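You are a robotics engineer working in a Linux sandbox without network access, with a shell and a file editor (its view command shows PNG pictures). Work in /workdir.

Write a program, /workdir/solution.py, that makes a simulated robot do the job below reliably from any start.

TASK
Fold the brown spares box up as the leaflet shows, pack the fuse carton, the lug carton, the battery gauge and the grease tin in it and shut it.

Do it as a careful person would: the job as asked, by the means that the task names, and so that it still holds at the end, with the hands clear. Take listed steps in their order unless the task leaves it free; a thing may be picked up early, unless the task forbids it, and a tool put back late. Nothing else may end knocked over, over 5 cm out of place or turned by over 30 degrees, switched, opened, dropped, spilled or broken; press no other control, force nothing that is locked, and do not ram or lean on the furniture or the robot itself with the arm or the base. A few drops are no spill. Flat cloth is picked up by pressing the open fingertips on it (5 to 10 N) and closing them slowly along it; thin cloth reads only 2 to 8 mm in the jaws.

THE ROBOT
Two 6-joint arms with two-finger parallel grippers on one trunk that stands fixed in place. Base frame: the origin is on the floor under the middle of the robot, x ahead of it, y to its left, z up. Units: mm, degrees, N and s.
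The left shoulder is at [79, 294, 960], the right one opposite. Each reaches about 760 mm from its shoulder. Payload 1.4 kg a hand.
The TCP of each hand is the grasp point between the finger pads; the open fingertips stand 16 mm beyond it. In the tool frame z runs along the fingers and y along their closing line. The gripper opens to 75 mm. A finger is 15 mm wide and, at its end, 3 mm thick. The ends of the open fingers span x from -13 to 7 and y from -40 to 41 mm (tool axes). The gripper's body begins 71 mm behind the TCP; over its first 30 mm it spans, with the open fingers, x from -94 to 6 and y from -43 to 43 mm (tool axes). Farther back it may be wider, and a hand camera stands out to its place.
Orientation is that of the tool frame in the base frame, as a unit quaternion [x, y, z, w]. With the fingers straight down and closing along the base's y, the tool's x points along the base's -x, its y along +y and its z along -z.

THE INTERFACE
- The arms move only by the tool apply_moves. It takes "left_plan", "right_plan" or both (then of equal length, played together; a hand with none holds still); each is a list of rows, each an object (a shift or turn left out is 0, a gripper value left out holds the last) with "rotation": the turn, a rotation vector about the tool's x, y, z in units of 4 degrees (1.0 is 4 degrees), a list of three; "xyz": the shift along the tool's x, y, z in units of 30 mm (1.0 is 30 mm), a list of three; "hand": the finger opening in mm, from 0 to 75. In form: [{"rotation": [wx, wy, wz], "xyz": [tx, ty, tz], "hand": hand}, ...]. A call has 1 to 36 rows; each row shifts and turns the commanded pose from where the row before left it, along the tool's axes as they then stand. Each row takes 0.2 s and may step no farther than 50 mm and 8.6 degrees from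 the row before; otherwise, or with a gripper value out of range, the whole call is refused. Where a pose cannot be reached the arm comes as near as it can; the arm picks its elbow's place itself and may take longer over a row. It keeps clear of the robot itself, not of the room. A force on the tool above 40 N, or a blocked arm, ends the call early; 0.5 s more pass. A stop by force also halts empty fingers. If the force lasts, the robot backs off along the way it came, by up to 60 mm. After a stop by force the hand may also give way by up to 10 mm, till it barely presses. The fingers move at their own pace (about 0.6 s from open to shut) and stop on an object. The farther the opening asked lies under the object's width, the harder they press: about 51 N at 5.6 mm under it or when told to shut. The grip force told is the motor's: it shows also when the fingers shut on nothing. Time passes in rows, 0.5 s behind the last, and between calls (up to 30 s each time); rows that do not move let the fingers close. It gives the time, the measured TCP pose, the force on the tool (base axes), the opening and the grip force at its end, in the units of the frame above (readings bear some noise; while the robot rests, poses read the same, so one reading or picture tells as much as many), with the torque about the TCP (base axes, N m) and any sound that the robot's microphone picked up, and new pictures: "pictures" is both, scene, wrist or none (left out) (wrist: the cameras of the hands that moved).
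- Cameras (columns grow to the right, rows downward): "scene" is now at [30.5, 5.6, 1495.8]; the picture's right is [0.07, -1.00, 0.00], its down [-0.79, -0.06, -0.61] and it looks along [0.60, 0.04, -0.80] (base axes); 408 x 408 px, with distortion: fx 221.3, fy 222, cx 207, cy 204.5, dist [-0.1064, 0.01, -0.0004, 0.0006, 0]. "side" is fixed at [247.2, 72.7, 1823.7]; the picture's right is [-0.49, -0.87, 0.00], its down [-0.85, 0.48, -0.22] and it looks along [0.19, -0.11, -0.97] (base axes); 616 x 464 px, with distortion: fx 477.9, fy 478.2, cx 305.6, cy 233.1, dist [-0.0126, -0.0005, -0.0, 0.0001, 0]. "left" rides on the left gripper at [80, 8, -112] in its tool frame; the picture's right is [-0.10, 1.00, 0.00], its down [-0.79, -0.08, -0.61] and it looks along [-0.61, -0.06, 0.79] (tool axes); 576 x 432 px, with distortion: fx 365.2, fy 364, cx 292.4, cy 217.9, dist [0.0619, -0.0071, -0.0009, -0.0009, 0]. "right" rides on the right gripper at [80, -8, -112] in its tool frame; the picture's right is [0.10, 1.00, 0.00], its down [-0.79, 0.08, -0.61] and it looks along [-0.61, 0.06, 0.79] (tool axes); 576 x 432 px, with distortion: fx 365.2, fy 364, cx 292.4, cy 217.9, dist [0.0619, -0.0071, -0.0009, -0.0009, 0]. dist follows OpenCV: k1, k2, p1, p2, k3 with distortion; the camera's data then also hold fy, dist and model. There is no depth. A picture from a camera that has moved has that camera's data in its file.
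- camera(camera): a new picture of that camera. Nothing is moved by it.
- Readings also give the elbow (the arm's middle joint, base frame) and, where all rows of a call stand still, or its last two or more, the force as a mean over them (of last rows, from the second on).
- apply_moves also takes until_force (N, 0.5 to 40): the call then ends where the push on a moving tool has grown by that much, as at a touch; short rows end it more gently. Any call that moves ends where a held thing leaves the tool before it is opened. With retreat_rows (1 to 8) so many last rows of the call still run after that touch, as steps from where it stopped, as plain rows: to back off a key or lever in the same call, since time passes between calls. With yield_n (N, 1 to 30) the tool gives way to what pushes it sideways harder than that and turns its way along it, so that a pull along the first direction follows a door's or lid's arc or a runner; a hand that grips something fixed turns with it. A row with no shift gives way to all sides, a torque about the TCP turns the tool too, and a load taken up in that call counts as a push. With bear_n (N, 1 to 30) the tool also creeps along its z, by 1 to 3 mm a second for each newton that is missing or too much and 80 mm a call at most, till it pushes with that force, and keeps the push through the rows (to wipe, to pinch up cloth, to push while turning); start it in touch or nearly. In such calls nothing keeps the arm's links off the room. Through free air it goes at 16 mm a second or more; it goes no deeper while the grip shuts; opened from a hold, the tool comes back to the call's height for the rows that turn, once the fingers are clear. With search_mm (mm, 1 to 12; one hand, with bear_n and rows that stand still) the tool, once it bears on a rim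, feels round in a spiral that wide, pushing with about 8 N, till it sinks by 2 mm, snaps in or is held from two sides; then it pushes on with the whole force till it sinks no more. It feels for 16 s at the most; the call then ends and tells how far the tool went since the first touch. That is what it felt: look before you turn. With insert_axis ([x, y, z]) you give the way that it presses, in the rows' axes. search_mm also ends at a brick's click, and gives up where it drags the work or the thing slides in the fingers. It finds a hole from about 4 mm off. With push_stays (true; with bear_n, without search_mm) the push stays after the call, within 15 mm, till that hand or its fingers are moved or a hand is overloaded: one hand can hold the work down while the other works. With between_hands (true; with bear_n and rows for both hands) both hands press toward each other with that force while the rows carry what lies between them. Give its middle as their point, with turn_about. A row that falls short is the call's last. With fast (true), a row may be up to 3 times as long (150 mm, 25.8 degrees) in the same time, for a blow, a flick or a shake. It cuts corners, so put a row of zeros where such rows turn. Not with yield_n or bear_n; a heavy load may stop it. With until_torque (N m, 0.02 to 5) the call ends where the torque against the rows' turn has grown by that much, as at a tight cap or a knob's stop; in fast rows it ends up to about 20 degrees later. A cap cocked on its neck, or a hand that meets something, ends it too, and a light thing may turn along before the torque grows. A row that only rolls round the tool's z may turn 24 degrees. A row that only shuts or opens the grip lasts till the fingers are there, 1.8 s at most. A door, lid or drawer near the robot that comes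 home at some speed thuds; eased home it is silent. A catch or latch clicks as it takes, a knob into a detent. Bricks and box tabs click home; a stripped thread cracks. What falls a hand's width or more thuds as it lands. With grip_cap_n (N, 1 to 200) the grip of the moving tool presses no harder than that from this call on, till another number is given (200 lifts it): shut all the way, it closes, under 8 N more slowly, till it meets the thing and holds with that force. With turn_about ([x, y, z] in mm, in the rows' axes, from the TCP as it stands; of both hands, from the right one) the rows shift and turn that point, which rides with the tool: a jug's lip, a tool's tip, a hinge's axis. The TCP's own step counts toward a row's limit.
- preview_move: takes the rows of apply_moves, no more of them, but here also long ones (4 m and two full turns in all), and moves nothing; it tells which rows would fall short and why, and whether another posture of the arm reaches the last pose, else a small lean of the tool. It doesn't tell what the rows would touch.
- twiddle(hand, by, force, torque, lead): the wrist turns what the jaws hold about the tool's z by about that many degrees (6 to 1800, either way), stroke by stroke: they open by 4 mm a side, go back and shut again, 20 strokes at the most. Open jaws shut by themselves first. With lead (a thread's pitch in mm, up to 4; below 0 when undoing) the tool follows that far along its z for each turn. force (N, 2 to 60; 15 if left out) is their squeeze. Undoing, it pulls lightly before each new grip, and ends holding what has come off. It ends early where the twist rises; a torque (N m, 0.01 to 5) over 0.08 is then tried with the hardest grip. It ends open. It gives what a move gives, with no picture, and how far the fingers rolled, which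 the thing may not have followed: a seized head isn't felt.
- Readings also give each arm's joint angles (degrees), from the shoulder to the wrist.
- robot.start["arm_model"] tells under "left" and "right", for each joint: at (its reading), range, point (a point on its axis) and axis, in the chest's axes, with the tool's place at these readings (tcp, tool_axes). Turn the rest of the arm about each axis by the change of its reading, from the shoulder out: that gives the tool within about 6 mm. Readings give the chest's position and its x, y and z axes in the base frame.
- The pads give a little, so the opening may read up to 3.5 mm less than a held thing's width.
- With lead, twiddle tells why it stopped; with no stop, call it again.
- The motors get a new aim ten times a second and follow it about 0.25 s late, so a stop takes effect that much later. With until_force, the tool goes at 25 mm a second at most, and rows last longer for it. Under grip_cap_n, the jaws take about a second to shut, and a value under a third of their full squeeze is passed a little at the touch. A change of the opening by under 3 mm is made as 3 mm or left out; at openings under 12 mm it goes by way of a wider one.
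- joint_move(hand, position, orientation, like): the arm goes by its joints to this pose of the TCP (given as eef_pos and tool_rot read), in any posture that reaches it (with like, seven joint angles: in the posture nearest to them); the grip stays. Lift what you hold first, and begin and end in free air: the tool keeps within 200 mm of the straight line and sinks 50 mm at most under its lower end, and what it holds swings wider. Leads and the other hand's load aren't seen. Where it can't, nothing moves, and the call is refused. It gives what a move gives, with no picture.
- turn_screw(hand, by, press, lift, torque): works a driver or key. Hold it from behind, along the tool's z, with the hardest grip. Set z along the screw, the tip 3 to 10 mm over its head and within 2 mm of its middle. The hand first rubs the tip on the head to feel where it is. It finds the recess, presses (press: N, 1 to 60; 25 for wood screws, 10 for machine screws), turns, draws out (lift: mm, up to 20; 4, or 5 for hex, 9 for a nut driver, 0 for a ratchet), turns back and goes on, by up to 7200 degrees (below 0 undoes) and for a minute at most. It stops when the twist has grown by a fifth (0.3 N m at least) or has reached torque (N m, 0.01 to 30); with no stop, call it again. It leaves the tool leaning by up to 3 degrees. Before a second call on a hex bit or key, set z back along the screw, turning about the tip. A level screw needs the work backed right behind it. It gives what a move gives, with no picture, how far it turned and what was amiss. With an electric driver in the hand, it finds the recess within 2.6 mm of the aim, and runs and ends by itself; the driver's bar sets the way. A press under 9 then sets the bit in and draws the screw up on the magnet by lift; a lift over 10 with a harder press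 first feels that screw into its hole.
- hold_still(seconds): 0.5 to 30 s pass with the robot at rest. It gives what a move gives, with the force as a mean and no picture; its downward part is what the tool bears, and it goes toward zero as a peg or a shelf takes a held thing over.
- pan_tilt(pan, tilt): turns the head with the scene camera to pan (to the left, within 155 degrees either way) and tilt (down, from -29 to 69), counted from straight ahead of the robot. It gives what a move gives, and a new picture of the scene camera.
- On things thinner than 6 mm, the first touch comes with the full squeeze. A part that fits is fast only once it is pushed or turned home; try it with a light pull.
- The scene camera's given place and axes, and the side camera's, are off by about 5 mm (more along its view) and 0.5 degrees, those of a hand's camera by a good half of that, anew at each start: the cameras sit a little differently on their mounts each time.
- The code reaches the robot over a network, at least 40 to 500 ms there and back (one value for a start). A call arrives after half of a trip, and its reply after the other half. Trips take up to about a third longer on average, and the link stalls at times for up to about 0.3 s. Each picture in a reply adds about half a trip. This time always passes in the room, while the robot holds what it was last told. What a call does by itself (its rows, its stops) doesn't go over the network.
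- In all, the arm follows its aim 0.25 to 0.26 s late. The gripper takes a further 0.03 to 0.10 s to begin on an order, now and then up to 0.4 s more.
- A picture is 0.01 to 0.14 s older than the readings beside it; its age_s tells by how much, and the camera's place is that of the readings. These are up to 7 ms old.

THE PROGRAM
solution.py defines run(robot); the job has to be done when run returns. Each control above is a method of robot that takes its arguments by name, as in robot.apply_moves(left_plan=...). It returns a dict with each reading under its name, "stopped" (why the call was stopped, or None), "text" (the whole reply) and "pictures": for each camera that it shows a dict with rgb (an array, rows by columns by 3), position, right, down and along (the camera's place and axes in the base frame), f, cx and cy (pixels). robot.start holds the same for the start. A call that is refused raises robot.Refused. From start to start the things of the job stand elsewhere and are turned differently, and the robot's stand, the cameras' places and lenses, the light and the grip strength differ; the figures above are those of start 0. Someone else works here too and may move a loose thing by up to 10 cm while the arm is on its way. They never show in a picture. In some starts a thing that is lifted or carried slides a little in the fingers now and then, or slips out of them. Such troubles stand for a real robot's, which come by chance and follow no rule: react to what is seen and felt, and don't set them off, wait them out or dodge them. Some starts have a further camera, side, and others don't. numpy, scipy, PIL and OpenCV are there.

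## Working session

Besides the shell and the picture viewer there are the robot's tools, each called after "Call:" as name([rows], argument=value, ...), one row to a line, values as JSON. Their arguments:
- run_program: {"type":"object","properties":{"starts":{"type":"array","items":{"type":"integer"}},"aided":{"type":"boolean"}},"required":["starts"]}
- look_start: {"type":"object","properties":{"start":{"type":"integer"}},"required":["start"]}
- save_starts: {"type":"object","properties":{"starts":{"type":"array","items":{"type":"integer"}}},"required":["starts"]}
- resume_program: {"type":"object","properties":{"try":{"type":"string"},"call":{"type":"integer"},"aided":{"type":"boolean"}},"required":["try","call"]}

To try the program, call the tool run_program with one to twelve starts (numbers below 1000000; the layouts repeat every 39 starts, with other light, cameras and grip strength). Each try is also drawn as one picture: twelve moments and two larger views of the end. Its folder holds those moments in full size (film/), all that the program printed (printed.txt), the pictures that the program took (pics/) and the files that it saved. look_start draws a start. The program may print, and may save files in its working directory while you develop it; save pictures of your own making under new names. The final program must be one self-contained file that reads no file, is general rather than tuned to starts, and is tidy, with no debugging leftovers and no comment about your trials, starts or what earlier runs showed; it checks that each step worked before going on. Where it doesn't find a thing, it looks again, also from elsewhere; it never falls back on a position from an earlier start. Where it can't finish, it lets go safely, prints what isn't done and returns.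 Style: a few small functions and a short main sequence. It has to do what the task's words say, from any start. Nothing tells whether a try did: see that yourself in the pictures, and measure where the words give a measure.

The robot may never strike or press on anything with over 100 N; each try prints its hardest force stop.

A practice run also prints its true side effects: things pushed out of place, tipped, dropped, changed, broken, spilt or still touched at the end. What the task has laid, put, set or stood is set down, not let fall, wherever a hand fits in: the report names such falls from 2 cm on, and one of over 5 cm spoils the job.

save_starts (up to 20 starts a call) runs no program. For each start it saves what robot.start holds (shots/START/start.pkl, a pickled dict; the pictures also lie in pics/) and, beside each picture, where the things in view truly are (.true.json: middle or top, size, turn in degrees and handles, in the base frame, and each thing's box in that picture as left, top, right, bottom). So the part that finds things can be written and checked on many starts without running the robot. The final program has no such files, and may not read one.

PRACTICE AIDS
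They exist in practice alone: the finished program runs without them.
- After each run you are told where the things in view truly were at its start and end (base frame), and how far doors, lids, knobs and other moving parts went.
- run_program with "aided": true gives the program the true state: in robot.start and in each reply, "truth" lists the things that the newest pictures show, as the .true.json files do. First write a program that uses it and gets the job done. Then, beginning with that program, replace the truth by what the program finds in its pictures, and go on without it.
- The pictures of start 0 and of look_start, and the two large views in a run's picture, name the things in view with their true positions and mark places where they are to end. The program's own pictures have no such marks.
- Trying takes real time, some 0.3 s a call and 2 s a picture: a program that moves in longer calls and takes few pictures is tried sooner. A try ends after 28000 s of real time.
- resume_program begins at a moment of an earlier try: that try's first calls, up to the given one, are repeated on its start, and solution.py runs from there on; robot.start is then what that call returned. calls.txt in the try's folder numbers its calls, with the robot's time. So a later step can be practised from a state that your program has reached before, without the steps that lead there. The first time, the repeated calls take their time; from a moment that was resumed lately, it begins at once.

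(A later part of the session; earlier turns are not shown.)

```bash
cd /workdir; dev/q 096 79 220 | grep -v '^  ' | tail -120
```

```text
 cal l 0.46 cal r 0.50 frame [-13.2 1.8 0.1] edge 186.0 [319,90,176]
65 t154 P left side l [0 1] L-1,-1 w45>22 d-1>-5 [ls=8]
79 t183 P left side l [24 1] L-3,-1 w46>43 d1>-1 [ls=29]
93 t209 P left side l [-24 1] L-2,1 w30>3 d0>-2 [324,90,176 ls=59]
107 t233 SLIDE r -1 [363 51 161.] L-1,1 s20/3 s19/3 s20/2 s16/2 [373,55,162]
123 t270 F left side r [-118 30 -15 1] L-1,1 [368,56,162 lfe=-21 lbe=-21] {ls=89}
138 t309 SLIDE r -1 [ 351 -119 118.] L0,1 s22/4 s21/4 s22/4 s22/4 s23/4 s22/4 s19/3 s18/3 s18/3 [371,-116,118 ls=87]
159 t352 P right side r [0 1] L0,0 w48>13 d-0>-4 []
173 t379 P right side r [24 1] L0,0 w45>43 d-3>-2 [370,-113,118] {rs=15}
187 t406 P right side r [0 1] L-1,0 w44>35 d-2>-4 [rs=17] {rs=38}
201 t433 F right side r [118 -30 15 -1] L0,0 [371,-101,118 rfe=-21 rbe=-21 rs=37] {rbe=-13 rs=89}
216 t472 F right front ear l [ 123 -116 105 -1] [-60 170 3.] L0,1 L0,1 [rs=88] {rfe=86 rbe=-14}
238 t553 SLIDE r -1 [346 77 178.] L-2,-1? s15/3 s16/3 s16/3 s14/3 s12/2 s12/2 s11/2 s10/2 s10/1 s10/1 s9/1 [355,84,178 rfe=85] {rbe=-14}
262 t601 F left front ear l [-123 -108 -75 -1] [ -0 170 3.] L0,0 L-1,0 [lfe=84] {rbe=-14}
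284 t668 F left back ear r [-123 108 75 1] [ 60 -100 3.] L1,0 L0,0 [] {rbe=-14 lbe=86}
306 t738 ASIDE grease tin [ 384 -512 0.] look_at [2 4 0.] 728.0 0.89 v-2 [lbe=84] {rbe=-14}
322 t782 SLIDE r -1 [382 29 178.] L0,1 s24/4 s23/4 s24/4 [395,37,178 ls=89] {rbe=-14}
337 t812 F right back ear l [122 112 -90 1] [-60 240 3.] L1,0 L-1,0 [ls=87] {rbe=87}
359 t882 P top l [-24 1] L0,-1 w59>36 d6>2 [398,40,177 wt=9 rbe=85]
373 t905 P top l [-24 1] L0,-1 w58>48 d6>3 [397,37,177 wt=14 lfe=80]
387 t927 P top l [-24 1] L0,0 w57>46 d6>2 [wt=20]
401 t950 rolling the front wall over l [0 1 0] [25 45 3.] L0,-1 L0,-1
 409 0,20,1 in [-116 8.] out [-119 7.] cmd [-118 10.] lean25 w0.0 g41 F [0 1 1.] tab [-101 21.] z741 0
 411 90,44,10 in [29 73.] out [-21 62.] cmd [27 77.] lean12 w47.5 g0 F [ 3 -2 2.] tab [45 84.] z741 0
 413 91,98,35 in [37 19.] out [-10 20.] cmd [31 26.] lean-1 w43.8 g0 F [ 2 -0 5.] tab [43 15.] z741 0 ~
 418 90,98,56 in [24 13.] out [-10 22.] cmd [11 19.] lean-14 w31.7 g4 F [ 4 -3 0.] tab [29 4.] z741 0
 420 90,60,120 in [ 8 19.] out [-3 19.] cmd [ 8 19.] lean2 w8.4 g53 F [-4 2 1.] tab [6 4.] z741 0
 422 90,65,115 in [ 9 24.] out [-3 26.] cmd [ 8 17.] lean-7 w9.5 g53 F [ 5 -10 6.] tab [6 3.] z744 2 *click
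 424 91,79,101 in [ 9 17.] out [-10 23.] cmd [ 7 22.] lean-18 w16.1 g54 F [ 3 -11 11.] tab [6 2.] z741 0
 426 90,79,101 in [ 9 16.] out [-10 23.] cmd [ 7 22.] lean-19 w17.2 g28 F [ 2 -8 11.] tab [6 2.] z741 0
 428 90,79,101 in [ 9 16.] out [-10 23.] cmd [ 7 22.] lean-20 w17.8 g18 F [ 1 -7 11.] tab [6 2.] z741 0
 430 90,80,100 in [ 8 14.] out [-27 27.] cmd [ 9 17.] lean-21 w35.0 g0 F [-2 3 -0.] tab [7 2.] z741 0
 432 90,80,100 in [ 9 74.] out [-29 74.] cmd [ 9 75.] lean0 w35.0 g0 F [-3 2 -1.] tab [7 2.] z741 0 [398,33,176 iw=100 wt=80 fw=90 rfe=90 lfe=90 rs=90 ls=91]
439 t1013 P right wing r [-15 1] L-1,-1 w38>35 d2>1 [rw=18]
453 t1039 P right wing r [0 1] L-1,-1 w36>30 d2>1 [rw=36]
467 t1066 P left wing r [ 0 -1] L0,1 w38>13 d0>-4 []
481 t1091 P left wing r [-15 -1] L-1,1 w38>0 d-1>-5 [396,35,175 lw=6]
495 t1118 P left wing r [15 -1] L0,2 w38>18 d-1>-4 [lw=12]
509 t1142 P left wing r [ 0 -1] L-1,1 w37>35 d-2>-3 [396,32,176 lw=32]
523 t1167 P flap r [ 0 -1] L-1,0 w38>35 d-1>0 [397,38,176 flap=17]
537 t1190 P flap r [15 -1] L0,1 w36>30 d0>0 [flap=37]
551 t1212 F left wing r [-111 211 0 1] L0,1 ~ [373,35,179 lw=26] {lw=31}
567 t1268 P left wing r [-15 -1] L0,2 w24>3 d0>-1 [lw=59]
581 t1292 F left wing r [-111 181 0 1] L-1,1 [370,30,179 lw=89]
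596 t1347 SLIDE l -1 [266 120 224.] L-3,-1 s23/4 s26/5 s24/4 s25/5 s24/5 s24/5 s18/4 s16/4 [288,111,-136]
616 t1392 F right wing l [111 211 -30 1] L-1,1 [294,100,-136 rw=91]
631 t1451 raising the lid r [ 0 287 -15 1] [-45 0 3.] L-1,1 L1,0 [298,99,-135 lbe=87 flap=44] {bw=19}
651 t1501 SLIDE l -1 [307 121 195.] L0,0 s8/1 s9/1 s9/1 s7/1 s7/1 [318,118,-165 rbe=88 bw=19]
668 t1544 raising the back wall r [ 0 -1 0] [-40 -22 3.] L0,0 L2,1 [lbe=90 lid=7] {bw=44 lid=-0}
684 t1585 packing the fuse carton l [ 0 -15] look_at [-5 2 2.] 740.0 1.00 again: the fuse carton is not in the fingers [rbe=90 bw=39] {bw=44 lid=-0 fus off 36}
697 t1614 packing the fuse carton l [ 0 -15] look_at [-33 10 3.] 740.0 0.32 again: the fuse carton is not where it was [] {bw=44 lid=-0 fus off 16 views11}
724 t1684 packing the lug carton l [ 0 -15] look_at [-3 3 1.] 740.0 0.98 ~ again: the lug carton is not in the fingers [] {bw=44 lid=-0 fus off 16}
739 t1709 packing the lug carton l [ 0 -15] look_at [-3 2 -0.] 740.0 0.99 L-2,0 v-3 v-3 v1 packed [ 2 -1 -0.] 0.83 [] {bw=44 lid=-0 fus off 16}
762 t1752 packing the grease tin r [180 -15] look_at [ 4 -3 0.] 732.0 0.91 L-2,-1 v0 v-0 v-1 packed [1 4 0.] 0.54 [] {bw=44 lid=-0 fus off 16}
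785 t1805 ASIDE fuse carton [352 512 90.] look_at [ 24 -14 0.] 740.0 0.33 again: the fuse carton is not where it was [] {bw=44 lid=-0 views11} again: the fuse carton is nowhere to be seen [] {bw=44 lid=-0 views11} ag
 if not advance(world, tasks):
 world.survey()
 try: RealWorld.survey(s)
 self.items[name] = find_item(views, self.table, name, last) or last or self.search(name)
 raise Trouble('the %s is nowhere to be seen' % name)
<run_path>.Trouble: the fuse carton is nowhere to be seen
```

```bash
cd /workdir; cat src/k_items.py src/l_pack.py
```

```text
# ---------------------------------------------------------------- the items
# name: length, width and height; its place in the box (x, y, yaw)

ITEMS = {'fuse carton': ((70, 45, 18), (-38, 33, 90)), 'lug carton': ((65, 48, 20), (38, 35, 90)),
         'battery gauge': ((58, 42, 20), (-35, -29, 0)), 'grease tin': ((50, 50, 19), (37, -27, 90))}


def likeness(view, name, pixel):
    """From -3 to 3: how much each pixel has an item's colour; lettering is filled in."""
    red, green, blue = np.moveaxis(view.rgb / (view.rgb.sum(2, keepdims=True) + 30), 2, 0)
    lime = 2 * green - red - blue - .045
    dark = np.log((62 + 33 * (1.5 - abs(red - blue) / .04).clip(0, 1)) / (view.rgb.max(2) + 4))
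    like = {'fuse carton': (red - green - .17) / .11, 'grease tin': least(lime / .04, (red - green - .015) / .025),
            'lug carton': least(lime / .05, (green - red + .01) / .03),
            'battery gauge': least(dark / .35, (.05 - lime) / .03, (.11 - red + blue) / .04)}[name]
    like, letters = (like + 0 * view.brown).clip(-3, 3).astype(np.float32), np.ones((int(3 / pixel) + 5 | 1,) * 2)
    return np.maximum(like, cv2.morphologyEx(np.nan_to_num(like, nan=-3), cv2.MORPH_CLOSE, letters))


class Item:
    """A thing to pack, and where it lies."""

    def __init__(self, name, x, y, yaw, floor=TABLE):
        self.name, self.floor, self.size = name, floor, vec(*ITEMS[name][0])
        self.x, self.y, self.yaw = self.place = vec(x, y, yaw)
        self.round = self.size[0] == self.size[1]

    def rim(self):
        """Points round the item's outline, and the way out at each."""
        if self.round:
            out = turned(np.arange(0, 360, 10)[:, None] * EZ)[..., 0]
            return out * self.size[0] / 2, out
        out = np.repeat([EX, EY, -EX, -EY], 9, axis=0)
        return (out + cross(EZ, out) * np.tile(np.linspace(-.85, .85, 9), 4)[:, None]) * self.size / 2, out

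    def balls(self):
        rim, out = self.rim()
        return with_radii(placed(self.place[None], rim - 9 * out)[0] + (self.floor + 11) * EZ, 11)

    def fitted(self, view, reach, turn=90):
        """The item where its outline best fits a picture, within a reach of this place, and how well (0 to 1)."""
        pixel, turn = norm(view.t - (self.x, self.y, self.floor)) / view.f[0], 0 if self.round else turn
        like, (rim, out), best = likeness(view, self.name, pixel), self.rim(), self.place
        for part in (1, .3, .1, .03):
            steps = np.linspace(-part, part, 13 if part == 1 else 7)
            tried = best + np.array(list(itertools.product(reach * steps, reach * steps, np.unique(turn * steps))))
            P, n = placed(tried, rim) + self.floor * EZ, placed(tried, out, True)
            P[..., 2] += self.size[2] * (dot(view.t - P, n) < 0)
            d = max(pixel, reach * part / 6, 1)
            inner, near_in, near_out, outer = (sample(like, view.pixels(P + k * d * n)) for k in (-1.3, -.5, .5, 1.3))
            fit = least(inner + .7, (inner - outer) / 1.3, .8).clip(-.3) + .2 * (near_in - near_out).clip(-1, 1)
            score = np.nan_to_num(fit, nan=.3).mean(1)
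            best = tried[score.argmax()]
        return Item(self.name, *best, self.floor), score.max()

    def width(self, turn):
        return self.size[int(turn % 180 == 0)]

    def turns(self, width=None):
        """The hand's turns against the item at which the jaws can take it, or take it across this width."""
        return [turn for turn in range(0, 360, 30 if self.round else 90)
                if self.width(turn) < 66 and width in (None, self.width(turn))]

    def grasp(self, way, spare=0, up=0):
        """The hand about the item: turned against it, tilted about the closing line, and wider by spare."""
        turn, tilt = way
        R = turned((self.yaw + turn) * EZ) @ turned(tilt * EY) @ DOWN
        contact = vec(self.x, self.y, self.floor + 11.5 + 4 * abs(sind(tilt)) + up)
        return Step(contact - R @ vec(-1, 0, 9), R, min(75, self.width(turn) + spare))

    def hover(self, way):
        return self.grasp(way, 40, 20).back(55)


def spot_item(view, name, allowed):
    """The best place for an item anywhere on these cells of the table, and how well it fits there."""
    like = likeness(view, name, (view.t[2] - TABLE) / view.f[0])
    like = np.nan_to_num(sample(like, view.pixels(GRID + 14 * EZ)) + .3).clip(0, 1)
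    like = cv2.morphologyEx(like, cv2.MORPH_CLOSE, np.ones((7, 7)))
    score, found = (2 * cv2.blur(like, (11, 11)) - 1.5 * cv2.blur(like, (27, 27))) * allowed, []
    for _ in range(5):
        i, j = np.unravel_index(score.argmax(), score.shape)
        found.append(Item(name, *GRID[i, j, :2], 0).fitted(view, 18))
        score[max(i - 12, 0):i + 13, max(j - 12, 0):j + 13] = 0
    return max(found, key=lambda option: option[1])


def find_item(views, table, name, last):
    """An item where it was last seen, or else anywhere in these views; None if it is not seen."""
    options = itertools.chain((last.fitted(view, 12, 30) for view in views[:1] if last),
                              (spot_item(view, name, table.before_leaflet(GRID)) for view in views))
    return next((item for item, fit in options if fit > .66), None)
def other_items(world, item):
    return np.array([other.balls() for other in world.items.values() if other.name != item.name])


def grasp_rooms(world, item, ways):
    """The room that each arm has to take or set down an item in each of these ways."""
    steps = stack([stack([item.grasp(way, 24), item.grasp(way, 24, 75), item.hover(way)]) for way in ways])
    others, hands = other_items(world, item), hand_balls(*steps.parts[:3])
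    fixed = 3 * np.minimum(world.box.gap(hands, world.box.flat()), gap(hands, others) + 2)
    return np.array([np.minimum(fixed, arm_room(world, arm, steps, items=others)).min(-1) for arm in world.arms])


def pick(world, arm, name, ways):
    """Take an item in the best of these ways, and lift it."""
    for _ in range(4):
        item = world.items[name]
        rooms = grasp_rooms(world, item, ways)[world.arms.index(arm)]
        if rooms.max() < 0:
            break
        way = ways[rooms.argmax()]
        travel(world, arm, item.hover(way))
        seen = world.look_at(arm, item)
        if norm((seen.place - item.place) * (1, 1, .5)) < 20:
            arm.go(seen.grasp(way, 24, 25), pace=15)
            arm.go(seen.grasp(way, 24), pace=5)
            arm.grip = 22
            arm.wait(7)
            arm.go(seen.grasp(way, 0, 75), pace=10)
            check_grip(arm, item, way)
            arm.taken = world.items.pop(name), way
            return
    raise Trouble('the %s could not be picked up' % name)


def check_grip(arm, item, way):
    if abs(arm.width + 1 - item.width(way[0])) > 5:
        raise Trouble('the %s is not in the fingers' % item.name)


def lowers(arm, item, way, up):
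    """Whether a held item comes down freely to this height over a place."""
    arm.go(item.grasp(way, 0, up), pace=6)
    check_grip(arm, item, way)
    print(' v%.0f' % (arm.pose().p[2] - arm.step.p[2]), end='')  #DEV
    return arm.pose().p[2] < arm.step.p[2] + 8


def set_down(arm, item, way):
    """Lower a held item till it stands, and let go."""
    arm.go(item.grasp(way, 0, 4), pace=8)
    lowers(arm, item, way, -3)
    arm.grip, arm.taken = 0, None
    arm.go(item.grasp(way, 10), pace=3)
    arm.wait(2)
    arm.go(item.grasp(way, 10, 30), item.grasp(way, 10, 75), pace=12)


def put_down(world, arm, item, way):
    check_grip(arm, item, way)
    travel(world, arm, item.grasp(way, 0, 75), 25)
    set_down(arm, item, way)


class Pack(Task):
    """Lower an item into the box where there is most room, and slide it back to its place."""
    touches, TILTS = ['base'], (0, 15, -15, 30, -30)

    def __init__(self, world, name, after):
        self.world, self.name, self.after = world, name, after
        self.item = self.berth(Box(0, 0, 0))
        self.ways = [(.2 * abs(tilt), (turn - self.item.yaw, tilt)) for turn in (90, 270) for tilt in self.TILTS]

    def __str__(self):
        return 'packing the ' + self.name

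    def done(self, box):
        return self.name in self.world.packed

    def berth(self, box, short=0):
        x, y, yaw = ITEMS[self.name][1]
        return Item(self.name, *box.at(x, y - short)[:2], box.yaw + yaw, TABLE + 2 * HALF)

    def path(self, box, way):
        return [self.berth(box, short).grasp(way, 10, up) for short, up in ((8, 75), (8, 30), (0, 0))]

    def picks(self, way):
        return [(turn, way[1]) for turn in self.item.turns(self.item.width(way[0]))]

    def limits(self, world, places):
        box, body = world.box.moved(0, 0, 0), [name for name in PANELS if 'back' not in lineage(name)]
        by_lid = [box.gap(hand_balls(*self.path(box, way)[-1].parts[:3]), body) - 8 for _, way in self.ways]
        picking = [grasp_rooms(world, world.items[self.name], self.picks(way)).max(1) for _, way in self.ways]
        return np.minimum(np.transpose(picking), 2 * np.array(by_lid))

    def awkward(self, item, need=AMPLE):
        return grasp_rooms(self.world, item, self.picks(self.ways[0][1])).max() < need

    def holds_already(self, item):
        """Whether the item lies in the box: at its place, or where no hand can get at it."""
        box = self.world.box
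        place = ((vec(item.x, item.y, 0) - box.t) @ box.R)[:2]
        near = (abs(place - self.item.place[:2] - (0, 3)) < 12).all()
        return (abs(place) < (85, 62)).all() and (near or self.awkward(item, ENOUGH))

    def enter(self, arm, box, way):
        """Find a way down between the front wall and what is packed; gives the item's place at the bottom."""
        short = 22 if self.item.y > 0 else 8
        for _ in range(4):
            place = self.berth(box, short)
            arm.go(place.grasp(way, 0, 60), pace=12)
            if not lowers(arm, place, way, 30):
                short -= 7
            elif not lowers(arm, place, way, 4):
                short += 7
            else:
                return self.berth(box, short - 8 if self.item.y < 0 else 0)
            arm.go(place.grasp(way, 0, 60), pace=12)
        raise Trouble('the %s does not go into the box' % self.name)

    def do(self, world, arm, way, _):
        pick(world, arm, self.name, self.picks(way))
        travel(world, arm, self.path(world.box, way)[0], 25)
        place = self.enter(arm, world.look(arm), way)
        set_down(arm, place, way)
        arm.go(place.grasp(way, 40, 75))
        seen, fit = place.fitted(HandView(arm), 20, 20)
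        print(' packed', ((seen.place - place.place) @ world.box.R).round(), '%.2f' % fit, end='')  #DEV
        if fit > .42 and self.holds_already(seen):
            world.packed.add(self.name)
        elif fit > .42:
            world.items[self.name] = seen


def set_aside(world, arm, ways, there, way):
    pick(world, arm, there.name, ways)
    put_down(world, arm, there, way)
    world.items[there.name] = there
    park(world, arm)


def drawing_near(world, item):
    """A move that draws an item toward an arm and away from the box, or None."""
    top, root = vec(item.x, item.y, TABLE + item.size[2]), ROOTS['left' if item.y > world.box.y else 'right']
    shifts, others = 80 * turned(np.arange(0, 360, 20)[:, None] * EZ)[..., 0], other_items(world, item)
    ends = with_radii(top + shifts, 40)[:, None]
    merit = least(world.box.gap(ends), gap(ends, others) + 50, top[0] + shifts[:, 0] - world.table.edge, 110)
    shift = shifts[np.argmax(merit - norm(top + shifts - root).clip(480))]
    grip = best_tow(world, world.arms, top[None], shift, others)
    return grip and partial(tow, world, grip)


def clearing(world, item, path):
    """A move that takes an item within easy reach and out of the way of the box on this path, or None."""
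    ways = [(turn, tilt) for turn in item.turns() for tilt in (0, 15, -15, 30, -30, 45, -45)]
    rooms = grasp_rooms(world, item, ways)
    if rooms.max() < ENOUGH:
        return drawing_near(world, item)
    i, k = np.unravel_index((rooms - [.3 * abs(tilt) for _, tilt in ways] + 99 * (rooms >= ENOUGH)).argmax(), rooms.shape)
    arm, ways = world.arms[i], [(turn, ways[k][1]) for turn in item.turns(item.width(ways[k][0]))]
    spots = GRID[::8, ::8][world.free[::8, ::8]]
    clear = world.box.moved(0, 0, 0).gap(unplaced(path, with_radii(spots, 46)[None])[:, :, None]).min(0)
    clear = np.minimum(clear, gap(with_radii(spots, 0)[:, None], other_items(world, item)))
    merit = np.minimum(clear, 150) + .3 * abs(spots[:, 1]) - abs(norm((spots - arm.root)[:, :2]) - 380)
    for need, spot in itertools.product((AMPLE, ENOUGH), [spots[k] for k in np.argsort(-merit) if clear[k] > 55][:15]):
        for yaw in range(0, 180, 30):
            there = Item(item.name, *spot[:2], yaw)
            room = grasp_rooms(world, there, ways)[i]
            if room.max() > need and (need < AMPLE or not Pack(world, item.name, []).awkward(there)):
                return partial(set_aside, world, arm, ways, there, ways[room.argmax()])


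def all_tasks(world):
    lifts = [Pinch(('side', s), 48, 35, 24) for s in (1, -1)]
    sides = [Wall(lift.name, 82, [lift], .8, 2) for lift in lifts]
    ears = [Ear((name, s), goal, sides) for name, goal in (('front ear', 78), ('back ear', 81)) for s in (1, -1)]
    top = TopPinch(ears[:2], ears[2:])
    front = Roll([top])
    starts = [Pinch(name, 39.2, 33, 15, [front]) for name in (('wing', 1), ('wing', -1), 'flap')]
    wings = [Wall(start.name, 82, [start], 1, 20) for start in starts[:2]]
    lift = Lift(starts + wings, ears[2:])
    back = Raise([lift] + ears[2:])
    packs = [Pack(world, name, [back]) for name in list(ITEMS)[:2]]
    packs += [Pack(world, name, [behind]) for name, behind in zip(list(ITEMS)[2:], packs)]
    return lifts + sides + ears + [top, front] + starts + wings + [lift, back] + packs + [Shut(packs)]
```

```bash
cd /workdir; cat src/m_work.py src/n_start.py src/z_main.py; ls | head -50; ls -d */*096_start79* 2>/dev/null; cat dev/mm.py
```

```text
# ---------------------------------------------------------------- the job

class World:
    """The robot, and what it knows of the things before it."""

    def __init__(self, robot):
        self.robot, self.arms = robot, [Arm(robot, side) for side in ROOTS]
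        for arm in self.arms:
            arm.pair = self.arms
        self.gains = self.head = self.table = self.box = self.free = None
        self.items, self.packed, self.missed = {}, set(), []
        self.heading, self.before, self.rng = [], {}, np.random.default_rng(0)

    def other(self, arm):
        return self.arms[arm is self.arms[0]]

    def view(self, arm=None):
        """A new picture of a hand's camera, or else the head's, with the arms blanked out."""
        view = HandView(arm) if arm else View(shoot(self.robot, 'scene'), self.gains)
        view.table_edge = self.table.edge
        if self.head and not arm:
            view.R, view.t = self.head
        for other in self.arms:
            if other is not arm:
                view.hide(other.balls(other.pose()))
        return view

    def views(self):
        return [self.view()] + [self.view(arm) for arm in self.arms]

    def search(self, name):
        """An item that is not in plain view, looked for with the hands held over the box."""
        views, allowed = [], self.table.before_leaflet(GRID)
        for arm in self.arms:
            for step in viewpoints(self, arm, 3):
                travel(self, arm, step)
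                views.append(self.view(arm))
            views.append(self.view())
            park(self, arm)
        for place in self.missed:
            allowed &= norm(GRID[..., :2] - place) > 50
        item, fit = max((spot_item(view, name, allowed) for view in views), key=lambda option: option[1])
        if fit < .45:
            raise Trouble('the %s is nowhere to be seen' % name)
        return item

    def survey(self):
        """Find the box, its folds and the items anew, with the arms parked."""
        views = self.views()
        box = find_box(views, self.table, self.box, self.before) or find_box(self.views(), self.table, self.box, self.before)
        if not box:
            raise Trouble('the box cannot be made out')
        self.box, self.before = box, {}
        for name in [name for name in ITEMS if name not in self.packed]:
            last = self.items.get(name)
            self.items[name] = find_item(views, self.table, name, last) or last or self.search(name)
            if Pack(self, name, []).holds_already(self.items[name]):
                self.packed.add(self.items.pop(name).name)
        self.free = free_cells(views[0], self.table, self.item_balls())

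    def look(self, arm):
        """The box's place as a hand close to it sees it."""
        raised = {name: 2 for name, angle in self.box.angles.items() if abs(angle) > 3}
        seen = fit_box([self.view(arm)], self.box, (2.5, .6), (1, .2), raised, (24, 16, 10, 6, 4, 3))
        if agrees(seen):
            self.box = self.box.moved(*seen.place)
        elif not agrees(fit_box([self.view()], self.box, (1, .3), (1, .1), reaches=(2, 2))):
            raise Trouble('the box is not where it was')
        return self.box

    def look_at(self, arm, item):
        """Where a loose item lies, as the hand over it sees it; an arm at full stretch may misjudge its own height."""
        view = HandView(arm)
        seen, fit = item.fitted(view, 24, 45)
        if fit < .7:
            options = [Item(item.name, *item.place, TABLE + dz).fitted(view, 24, 45) for dz in (-4, 4, -8, 8, -12, 12)]
            options += [(seen, fit), spot_item(view, item.name, norm(GRID[..., :2] - item.place[:2]) < 150)]
            seen, fit = max(options, key=lambda option: option[1] - .015 * abs(option[0].floor - TABLE))
        print(' look_at', (seen.place - item.place).round(), seen.floor, '%.2f' % fit, end='')  #DEV
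        if fit < .55:
            self.missed.append(self.items.pop(item.name).place[:2])
            raise Trouble('the %s is not where it was' % item.name)
        place = seen.x, seen.y, item.yaw + wrap(2 * (seen.yaw - item.yaw)) / 2 * (not item.round)
        self.items[item.name] = Item(item.name, *place)
        return Item(item.name, *place, seen.floor)

    def item_balls(self):
        return np.array([(item.x, item.y, TABLE - 8, 46) for item in self.items.values()]).reshape(-1, 4)


def go_home(world):
    """From the start's posture, straight to where the arms are parked."""
    paths = {arm: np.linspace(arm.angles(arm.step), arm.angles(arm.home), 9)[1:] for arm in world.arms}
    play({arm: [Step(*chain(arm.root, q)[:2], 75) for q in path] for arm, path in paths.items()}, 32)


def let_go(world):
    """Put back what is carried, open the hands, lift them clear and park them."""
    for arm in world.arms:
        if arm.taken:
            with suppress(Trouble):
                put_down(world, arm, *arm.taken)
            arm.taken = None
        if norm(arm.step.p - arm.home.p) > 10:
            arm.grip, opening = 0, min(75, arm.width + 16 * (arm.width > 1))
            for distance, pace in ((0, 12), (25, 12), (25, 30)):
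                with suppress(Trouble):
                    arm.go(arm.step.back(distance).but(.4 * distance * EZ, opening), pace=pace)
    with suppress(Trouble):
        park(world, *world.arms)
    park(world, *world.arms[::-1])


def perform(world, task, i, k, hold):
    """One try at a task. A way that is blocked is not taken again here, and every fifth try the arms change over."""
    arm, holder, place = world.arms[i], world.arms[1 - i], vec(*world.box.place)
    world.heading, task.tried = [], task.tried + ((i, k),)
    if len(task.tried) % 5 == 0:
        task.barred = ((i, slice(None), place, np.inf),)
    world.before = {name: world.box.angles[name] for name in task.result}
    try:
        if hold:
            press_down(world, holder, hold)
        task.do(world, arm, task.ways[k][1], hold)
    except Blocked:
        task.barred += ((i, k, place, 40),)
        raise
    world.box = world.box.bent(task.result)
    park(world, arm)
    if holder.step.force.any():
        lift_off(holder)
    park(world, holder)


def moves(world, tasks):
    """What could be done next, best first: a task that is due, or moving a thing so that one can be done."""
    due, start = [task for task in tasks if task.ready()], vec(*world.box.place)
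    for task in due:
        plan = best_plan(world, world.box, task, ENOUGH)
        yield plan and partial(perform, world, task, *plan)
    for task in due:
        if isinstance(task, Pack) and task.awkward(world.items[task.name]):
            yield clearing(world, world.items[task.name], start[None])
    routes, shoves = Routes(world), []
    kept = [1] if world.heading and 25 < routes.far[1] < np.inf else []
    for k in itertools.chain(kept, itertools.islice(good_places(world, tasks, routes), 14)):
        path = routes.path(k)
        move, part = sliding(world, path) or (None, None)
        if move:
            rooms = lying_room(world, part)[2]
            blocking = list(itertools.compress(world.items.values(), (rooms[1:] < 0).any(0) | (rooms[-1] < 40)))
            world.heading = [path[-1]] if blocking or len(part) < len(path) else []
            yield clearing(world, blocking[0], path[::-2]) if blocking else move
            shoves.append(move)
    world.heading = []
    yield from shoves


def unfinished(world, tasks):
    """The tasks that are neither seen to be done nor overtaken by a later one that is."""
    for task in reversed(tasks):
        task.finished = task.done(world.box) or any(later.finished for later in tasks if task in later.after)
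    return [task for task in tasks if not task.finished]


def advance(world, tasks):
    """Look, and do the next thing that is due; gives whether there was one."""
    world.survey()
    pending = unfinished(world, tasks)
    if not pending or any(len(task.tried) >= task.tries for task in pending):
        return False
    move = next(filter(None, moves(world, pending)), None)
    if not move:
        for task in pending:
            task.barred = ()
        raise Trouble('the arms cannot reach for ' + str(pending[0]))
    note(world, move)  #DEV
    move()
    return True


def work(world, tasks):
    """Go on till nothing is left to do; what goes wrong is looked at and tried anew."""
    troubles = 0
    for _ in range(120):
        try:
            let_go(world)
            if not advance(world, tasks):
                return
        except Trouble as trouble:
            troubles += 1
            if troubles > 12:
                raise
            print('Trying again:', trouble)
def find_blank(world):
    """Find the flat blank in the head's picture, and set that camera's pose by it."""
    for _ in range(3):
        world.head = None
        view = world.view()
        rough = locate(view, world.table, Box(400, 0, 0), range(-180, 180, 3))
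        world.box = fit_box([view], rough, (10, 3), (5, .5), reaches=(8, 6, 4, 3, 3))
        world.head = view.R, view.t
        if agrees(world.box) and world.box.support > 120:
            return
    raise Trouble('the blank is not to be seen')


def prepare(world):
    """Find the table, the blank and the items, and learn where the arms truly are."""
    picture = shoot(world.robot, 'scene')
    world.gains = white_balance(picture)
    world.table = Table(View(picture, world.gains))
    find_blank(world)
    view = world.view()
    world.items = {name: item for name in ITEMS for item in [find_item([view], world.table, name, None)] if item}
    for arm in world.arms:
        arm.gains = white_balance(shoot(world.robot, arm.side))
        for _ in range(3):
            lay = vec(*world.box.place)
            misfit = calibrate(world, arm)
            world.box = find_box([world.view()], world.table, world.box, {}) or world.box
            if misfit < 1.5 and slide_length(lay, vec(*world.box.place)) < 6:
                break
        else:
            raise Trouble('the %s arm could not be calibrated' % arm.side)
def run(robot):
    world = World(robot)
    tasks = all_tasks(world)
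    try:
        go_home(world)
        prepare(world)
        work(world, tasks)
    except Exception as trouble:
        print('Stopped:', trouble)
    try:
        let_go(world)
    except Trouble as trouble:
        print('The arms could not be parked:', trouble)
    left = [str(task) for task in tasks if not task.finished]
    print('Not done: ' + ', '.join(left) if left else 'The box is folded, packed and shut.')
dev
old
pics
runs
shots
solution.py
src
start0
runs/096_start79
import sys,glob,cv2,numpy as np,os
# mm.py run first last cams cols [scale]  : pictures whose call number lies in the range
a=sys.argv[1:]; run=glob.glob(f'/workdir/runs/{a[0]}')[0]; fs=sorted(glob.glob(f'{run}/pics/*.png'),key=lambda f:int(os.path.basename(f).split('_')[0]))
fs=[f for f in fs if int(a[1])<=int(os.path.basename(f).split('_')[0])<=int(a[2]) and any(c in os.path.basename(f) for c in a[3].split(','))]
cols=int(a[4]); sc=float(a[5]) if len(a)>5 else 1; ims=[]
for f in fs:
    im=cv2.imread(f)
    if len(a)>9 and ('scene' in f or 'side' in f): im=cv2.resize(im[int(a[6]):int(a[7]),int(a[8]):int(a[9])],None,fx=2.2,fy=2.2,interpolation=cv2.INTER_CUBIC)
    im=cv2.resize(im,None,fx=sc,fy=sc,interpolation=cv2.INTER_CUBIC if sc>1 else cv2.INTER_AREA); cv2.putText(im,os.path.basename(f)[:-4],(2,12),0,.45,(0,255,255),1); ims.append(im)
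h=max(i.shape[0] for i in ims);w=max(i.shape[1] for i in ims)
ims=[cv2.copyMakeBorder(i,0,h-i.shape[0],0,w-i.shape[1],0) for i in ims]
while len(ims)%cols: ims.append(ims[0]*0)
cv2.imwrite('/tmp/m.png',np.vstack([np.hstack(ims[i:i+cols]) for i in range(0,len(ims),cols)])); print([os.path.basename(f) for f in fs])
```

```bash
cd /workdir; sed -n '660,800p' runs/096_start79/calls.txt | cut -c1-220; ls runs/096_start79/pics | tail -60 | tr '\n' ' '
```

```text
660 1535.0 s apply_moves
661 1536.4 s apply_moves
662 1537.6 s apply_moves
663 1538.8 s apply_moves
664 1540.5 s apply_moves
665 1544.3 s apply_moves
666 1544.4 s camera
667 1544.5 s camera
668 1544.7 s camera
669 1550.7 s apply_moves
670 1550.8 s camera
671 1552.7 s apply_moves
672 1554.7 s apply_moves
673 1558.0 s apply_moves
674 1558.1 s camera
675 1566.1 s apply_moves
676 1569.5 s apply_moves
677 1573.2 s apply_moves
678 1575.0 s apply_moves
679 1578.4 s apply_moves
680 1581.2 s apply_moves
681 1585.0 s apply_moves
682 1585.1 s camera
683 1585.2 s camera
684 1585.3 s camera
685 1591.0 s apply_moves
686 1591.0 s camera
687 1592.9 s apply_moves
688 1595.1 s apply_moves
689 1601.1 s apply_moves
690 1603.7 s apply_moves
691 1604.8 s apply_moves
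692 1606.4 s apply_moves
693 1607.8 s apply_moves
694 1613.6 s apply_moves
695 1613.7 s camera
696 1613.8 s camera
697 1613.9 s camera
698 1619.1 s apply_moves
699 1619.2 s camera
700 1620.9 s apply_moves
701 1622.5 s apply_moves
702 1623.9 s apply_moves
703 1629.7 s apply_moves
704 1629.8 s camera
705 1629.9 s camera
706 1630.0 s camera
707 1638.9 s apply_moves
708 1639.9 s apply_moves
709 1640.0 s camera
710 1648.0 s apply_moves
711 1650.9 s apply_moves
712 1651.0 s camera
713 1656.5 s apply_moves
714 1656.5 s camera
715 1656.6 s camera
716 1661.1 s apply_moves
717 1667.5 s apply_moves
718 1667.5 s camera
719 1672.2 s apply_moves
720 1672.2 s camera
721 1678.5 s apply_moves
722 1678.6 s camera
723 1678.7 s camera
724 1684.5 s apply_moves
725 1689.3 s apply_moves
726 1689.3 s camera
727 1691.2 s apply_moves
728 1693.4 s apply_moves
729 1697.2 s apply_moves
730 1699.5 s apply_moves
731 1700.6 s apply_moves
732 1702.2 s apply_moves
733 1703.4 s apply_moves
734 1705.0 s apply_moves
735 1706.4 s apply_moves
736 1708.6 s apply_moves
737 1708.6 s camera
738 1708.7 s camera
739 1708.9 s camera
740 1712.8 s apply_moves
741 1712.9 s camera
742 1714.8 s apply_moves
743 1717.0 s apply_moves
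744 1720.7 s apply_moves
745 1723.3 s apply_moves
746 1731.2 s apply_moves
747 1732.2 s apply_moves
748 1732.2 s camera
749 1733.8 s apply_moves
750 1735.9 s apply_moves
751 1737.9 s apply_moves
752 1739.5 s apply_moves
753 1740.9 s apply_moves
754 1742.3 s apply_moves
755 1743.6 s apply_moves
756 1746.0 s apply_moves
757 1747.4 s apply_moves
758 1747.5 s camera
759 1752.2 s apply_moves
760 1752.3 s camera
761 1752.4 s camera
762 1752.5 s camera
763 1757.6 s apply_moves
764 1757.7 s camera
765 1759.8 s apply_moves
766 1762.0 s apply_moves
767 1765.8 s apply_moves
768 1768.3 s apply_moves
769 1776.5 s apply_moves
770 1782.3 s apply_moves
771 1782.3 s camera
772 1783.8 s apply_moves
773 1786.2 s apply_moves
774 1788.2 s apply_moves
775 1789.4 s apply_moves
776 1790.7 s apply_moves
777 1792.1 s apply_moves
778 1793.5 s apply_moves
779 1795.9 s apply_moves
780 1797.3 s apply_moves
781 1797.3 s camera
782 1805.3 s apply_moves
783 1805.4 s camera
784 1805.5 s camera
785 1805.6 s camera
786 1811.9 s apply_moves
787 1812.0 s camera
788 1813.8 s apply_moves
789 1815.4 s apply_moves
790 1816.7 s apply_moves
791 1821.7 s apply_moves
792 1821.8 s camera
793 1821.9 s camera
794 1822.0 s camera
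795 1831.0 s apply_moves
796 1832.0 s apply_moves
797 1832.0 s camera
798 1839.9 s apply_moves
799 1842.9 s apply_moves
800 1843.0 s camera
943_left.json 943_left.png 946_left.json 946_left.png 948_left.json 948_left.png 949_scene.json 949_scene.png 952_right.json 952_right.png 954_right.json 954_right.png 956_right.json 956_right.png 957_scene.json 957_scene.png 959_scene.json 959_scene.png 960_left.json 960_left.png 961_right.json 961_right.png 964_left.json 964_left.png 967_left.json 967_left.png 969_left.json 969_left.png 970_scene.json 970_scene.png 973_right.json 973_right.png 975_right.json 975_right.png 977_right.json 977_right.png 978_scene.json 978_scene.png 980_scene.json 980_scene.png 981_left.json 981_left.png 982_right.json 982_right.png 985_left.json 985_left.png 988_left.json 988_left.png 990_left.json 990_left.png 991_scene.json 991_scene.png 994_right.json 994_right.png 996_right.json 996_right.png 998_right.json 998_right.png 999_scene.json 999_scene.png 
```

```bash
cd /workdir; python3 dev/mm.py 096_start79 682 720 left,scene 4 .8; grep -n "fuse" runs/096_start79/printed.txt | head -8 | cut -c1-300
```

```text
['690_scene.png', '691_left.png', '694_left.png', '707_scene.png', '708_left.png', '711_left.png']
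50:684 t1585 DO packing the fuse carton l [  0 -15]  look_at [-5.  2.  2.] 740.0 1.00 again: the fuse carton is not in the fingers [rbe=90 bw=39] {bw=44 lid=-0 fus off 36}
51:697 t1614 DO packing the fuse carton l [  0 -15]  look_at [-33.  10.   3.] 740.0 0.32 again: the fuse carton is not where it was [] {bw=44 lid=-0 fus off 16 views11}
55:785 t1805 ASIDE fuse carton [352. 512.  90.] look_at [ 24. -14.   0.] 740.0 0.33 again: the fuse carton is not where it was [] {bw=44 lid=-0 views11} again: the fuse carton is nowhere to be seen [] {bw=44 lid=-0 views11} again: the fuse carton is nowhere to be seen [] {bw=44 lid=-0 views11} again
76:<run_path>.Trouble: the fuse carton is nowhere to be seen
```

View /tmp/m.png

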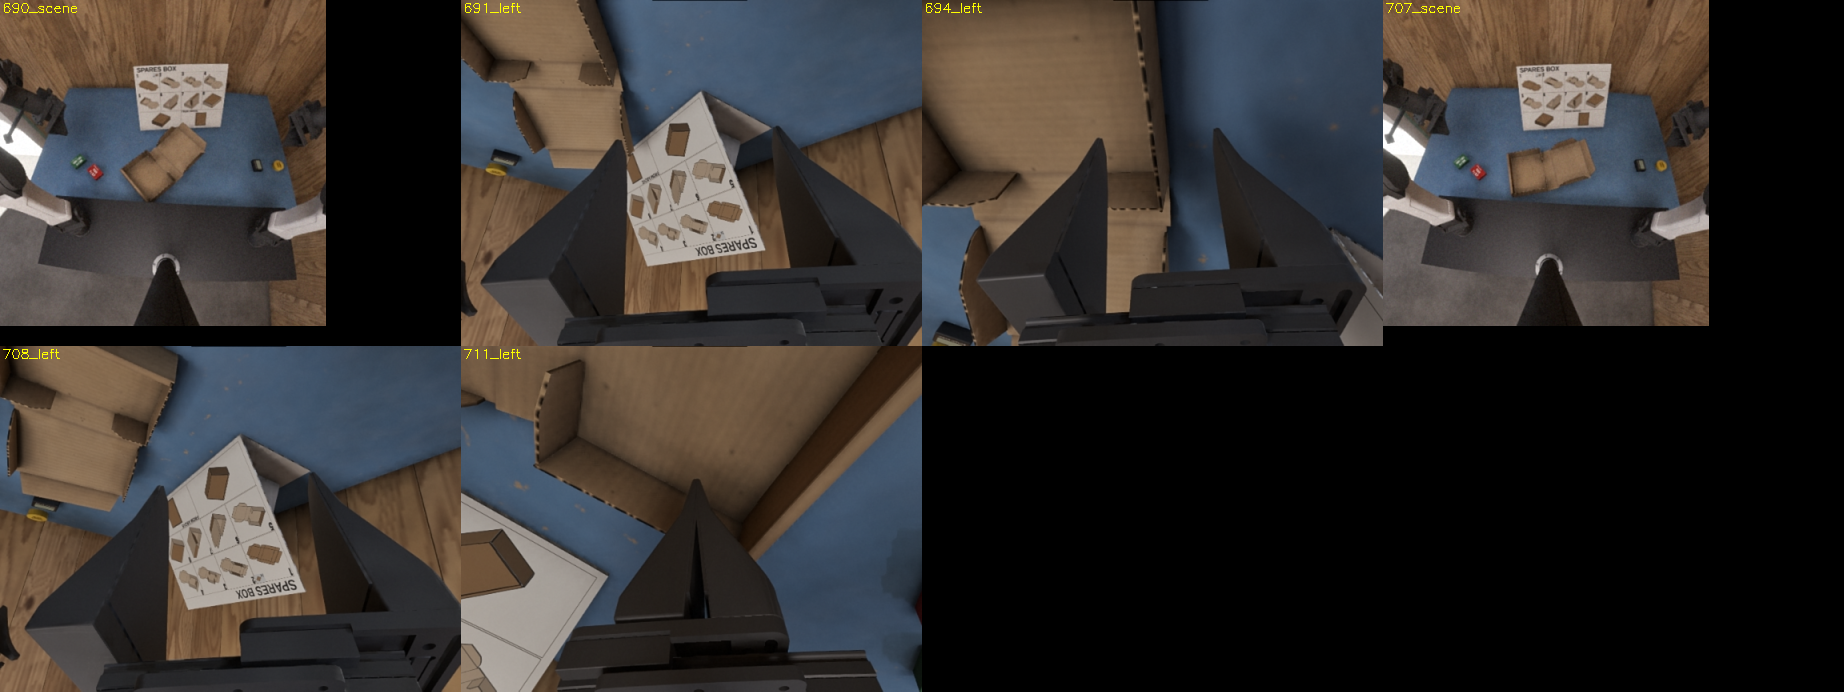

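```bash
cd /workdir; python3 dev/mm.py 096_start79 735 790 left,scene 4 .8
```

```text
['736_scene.png', '737_left.png', '740_left.png', '745_scene.png', '746_left.png', '750_left.png', '753_left.png', '755_left.png', '756_scene.png', '764_scene.png', '767_left.png', '778_scene.png', '779_left.png', '782_left.png', '789_left.png']
```

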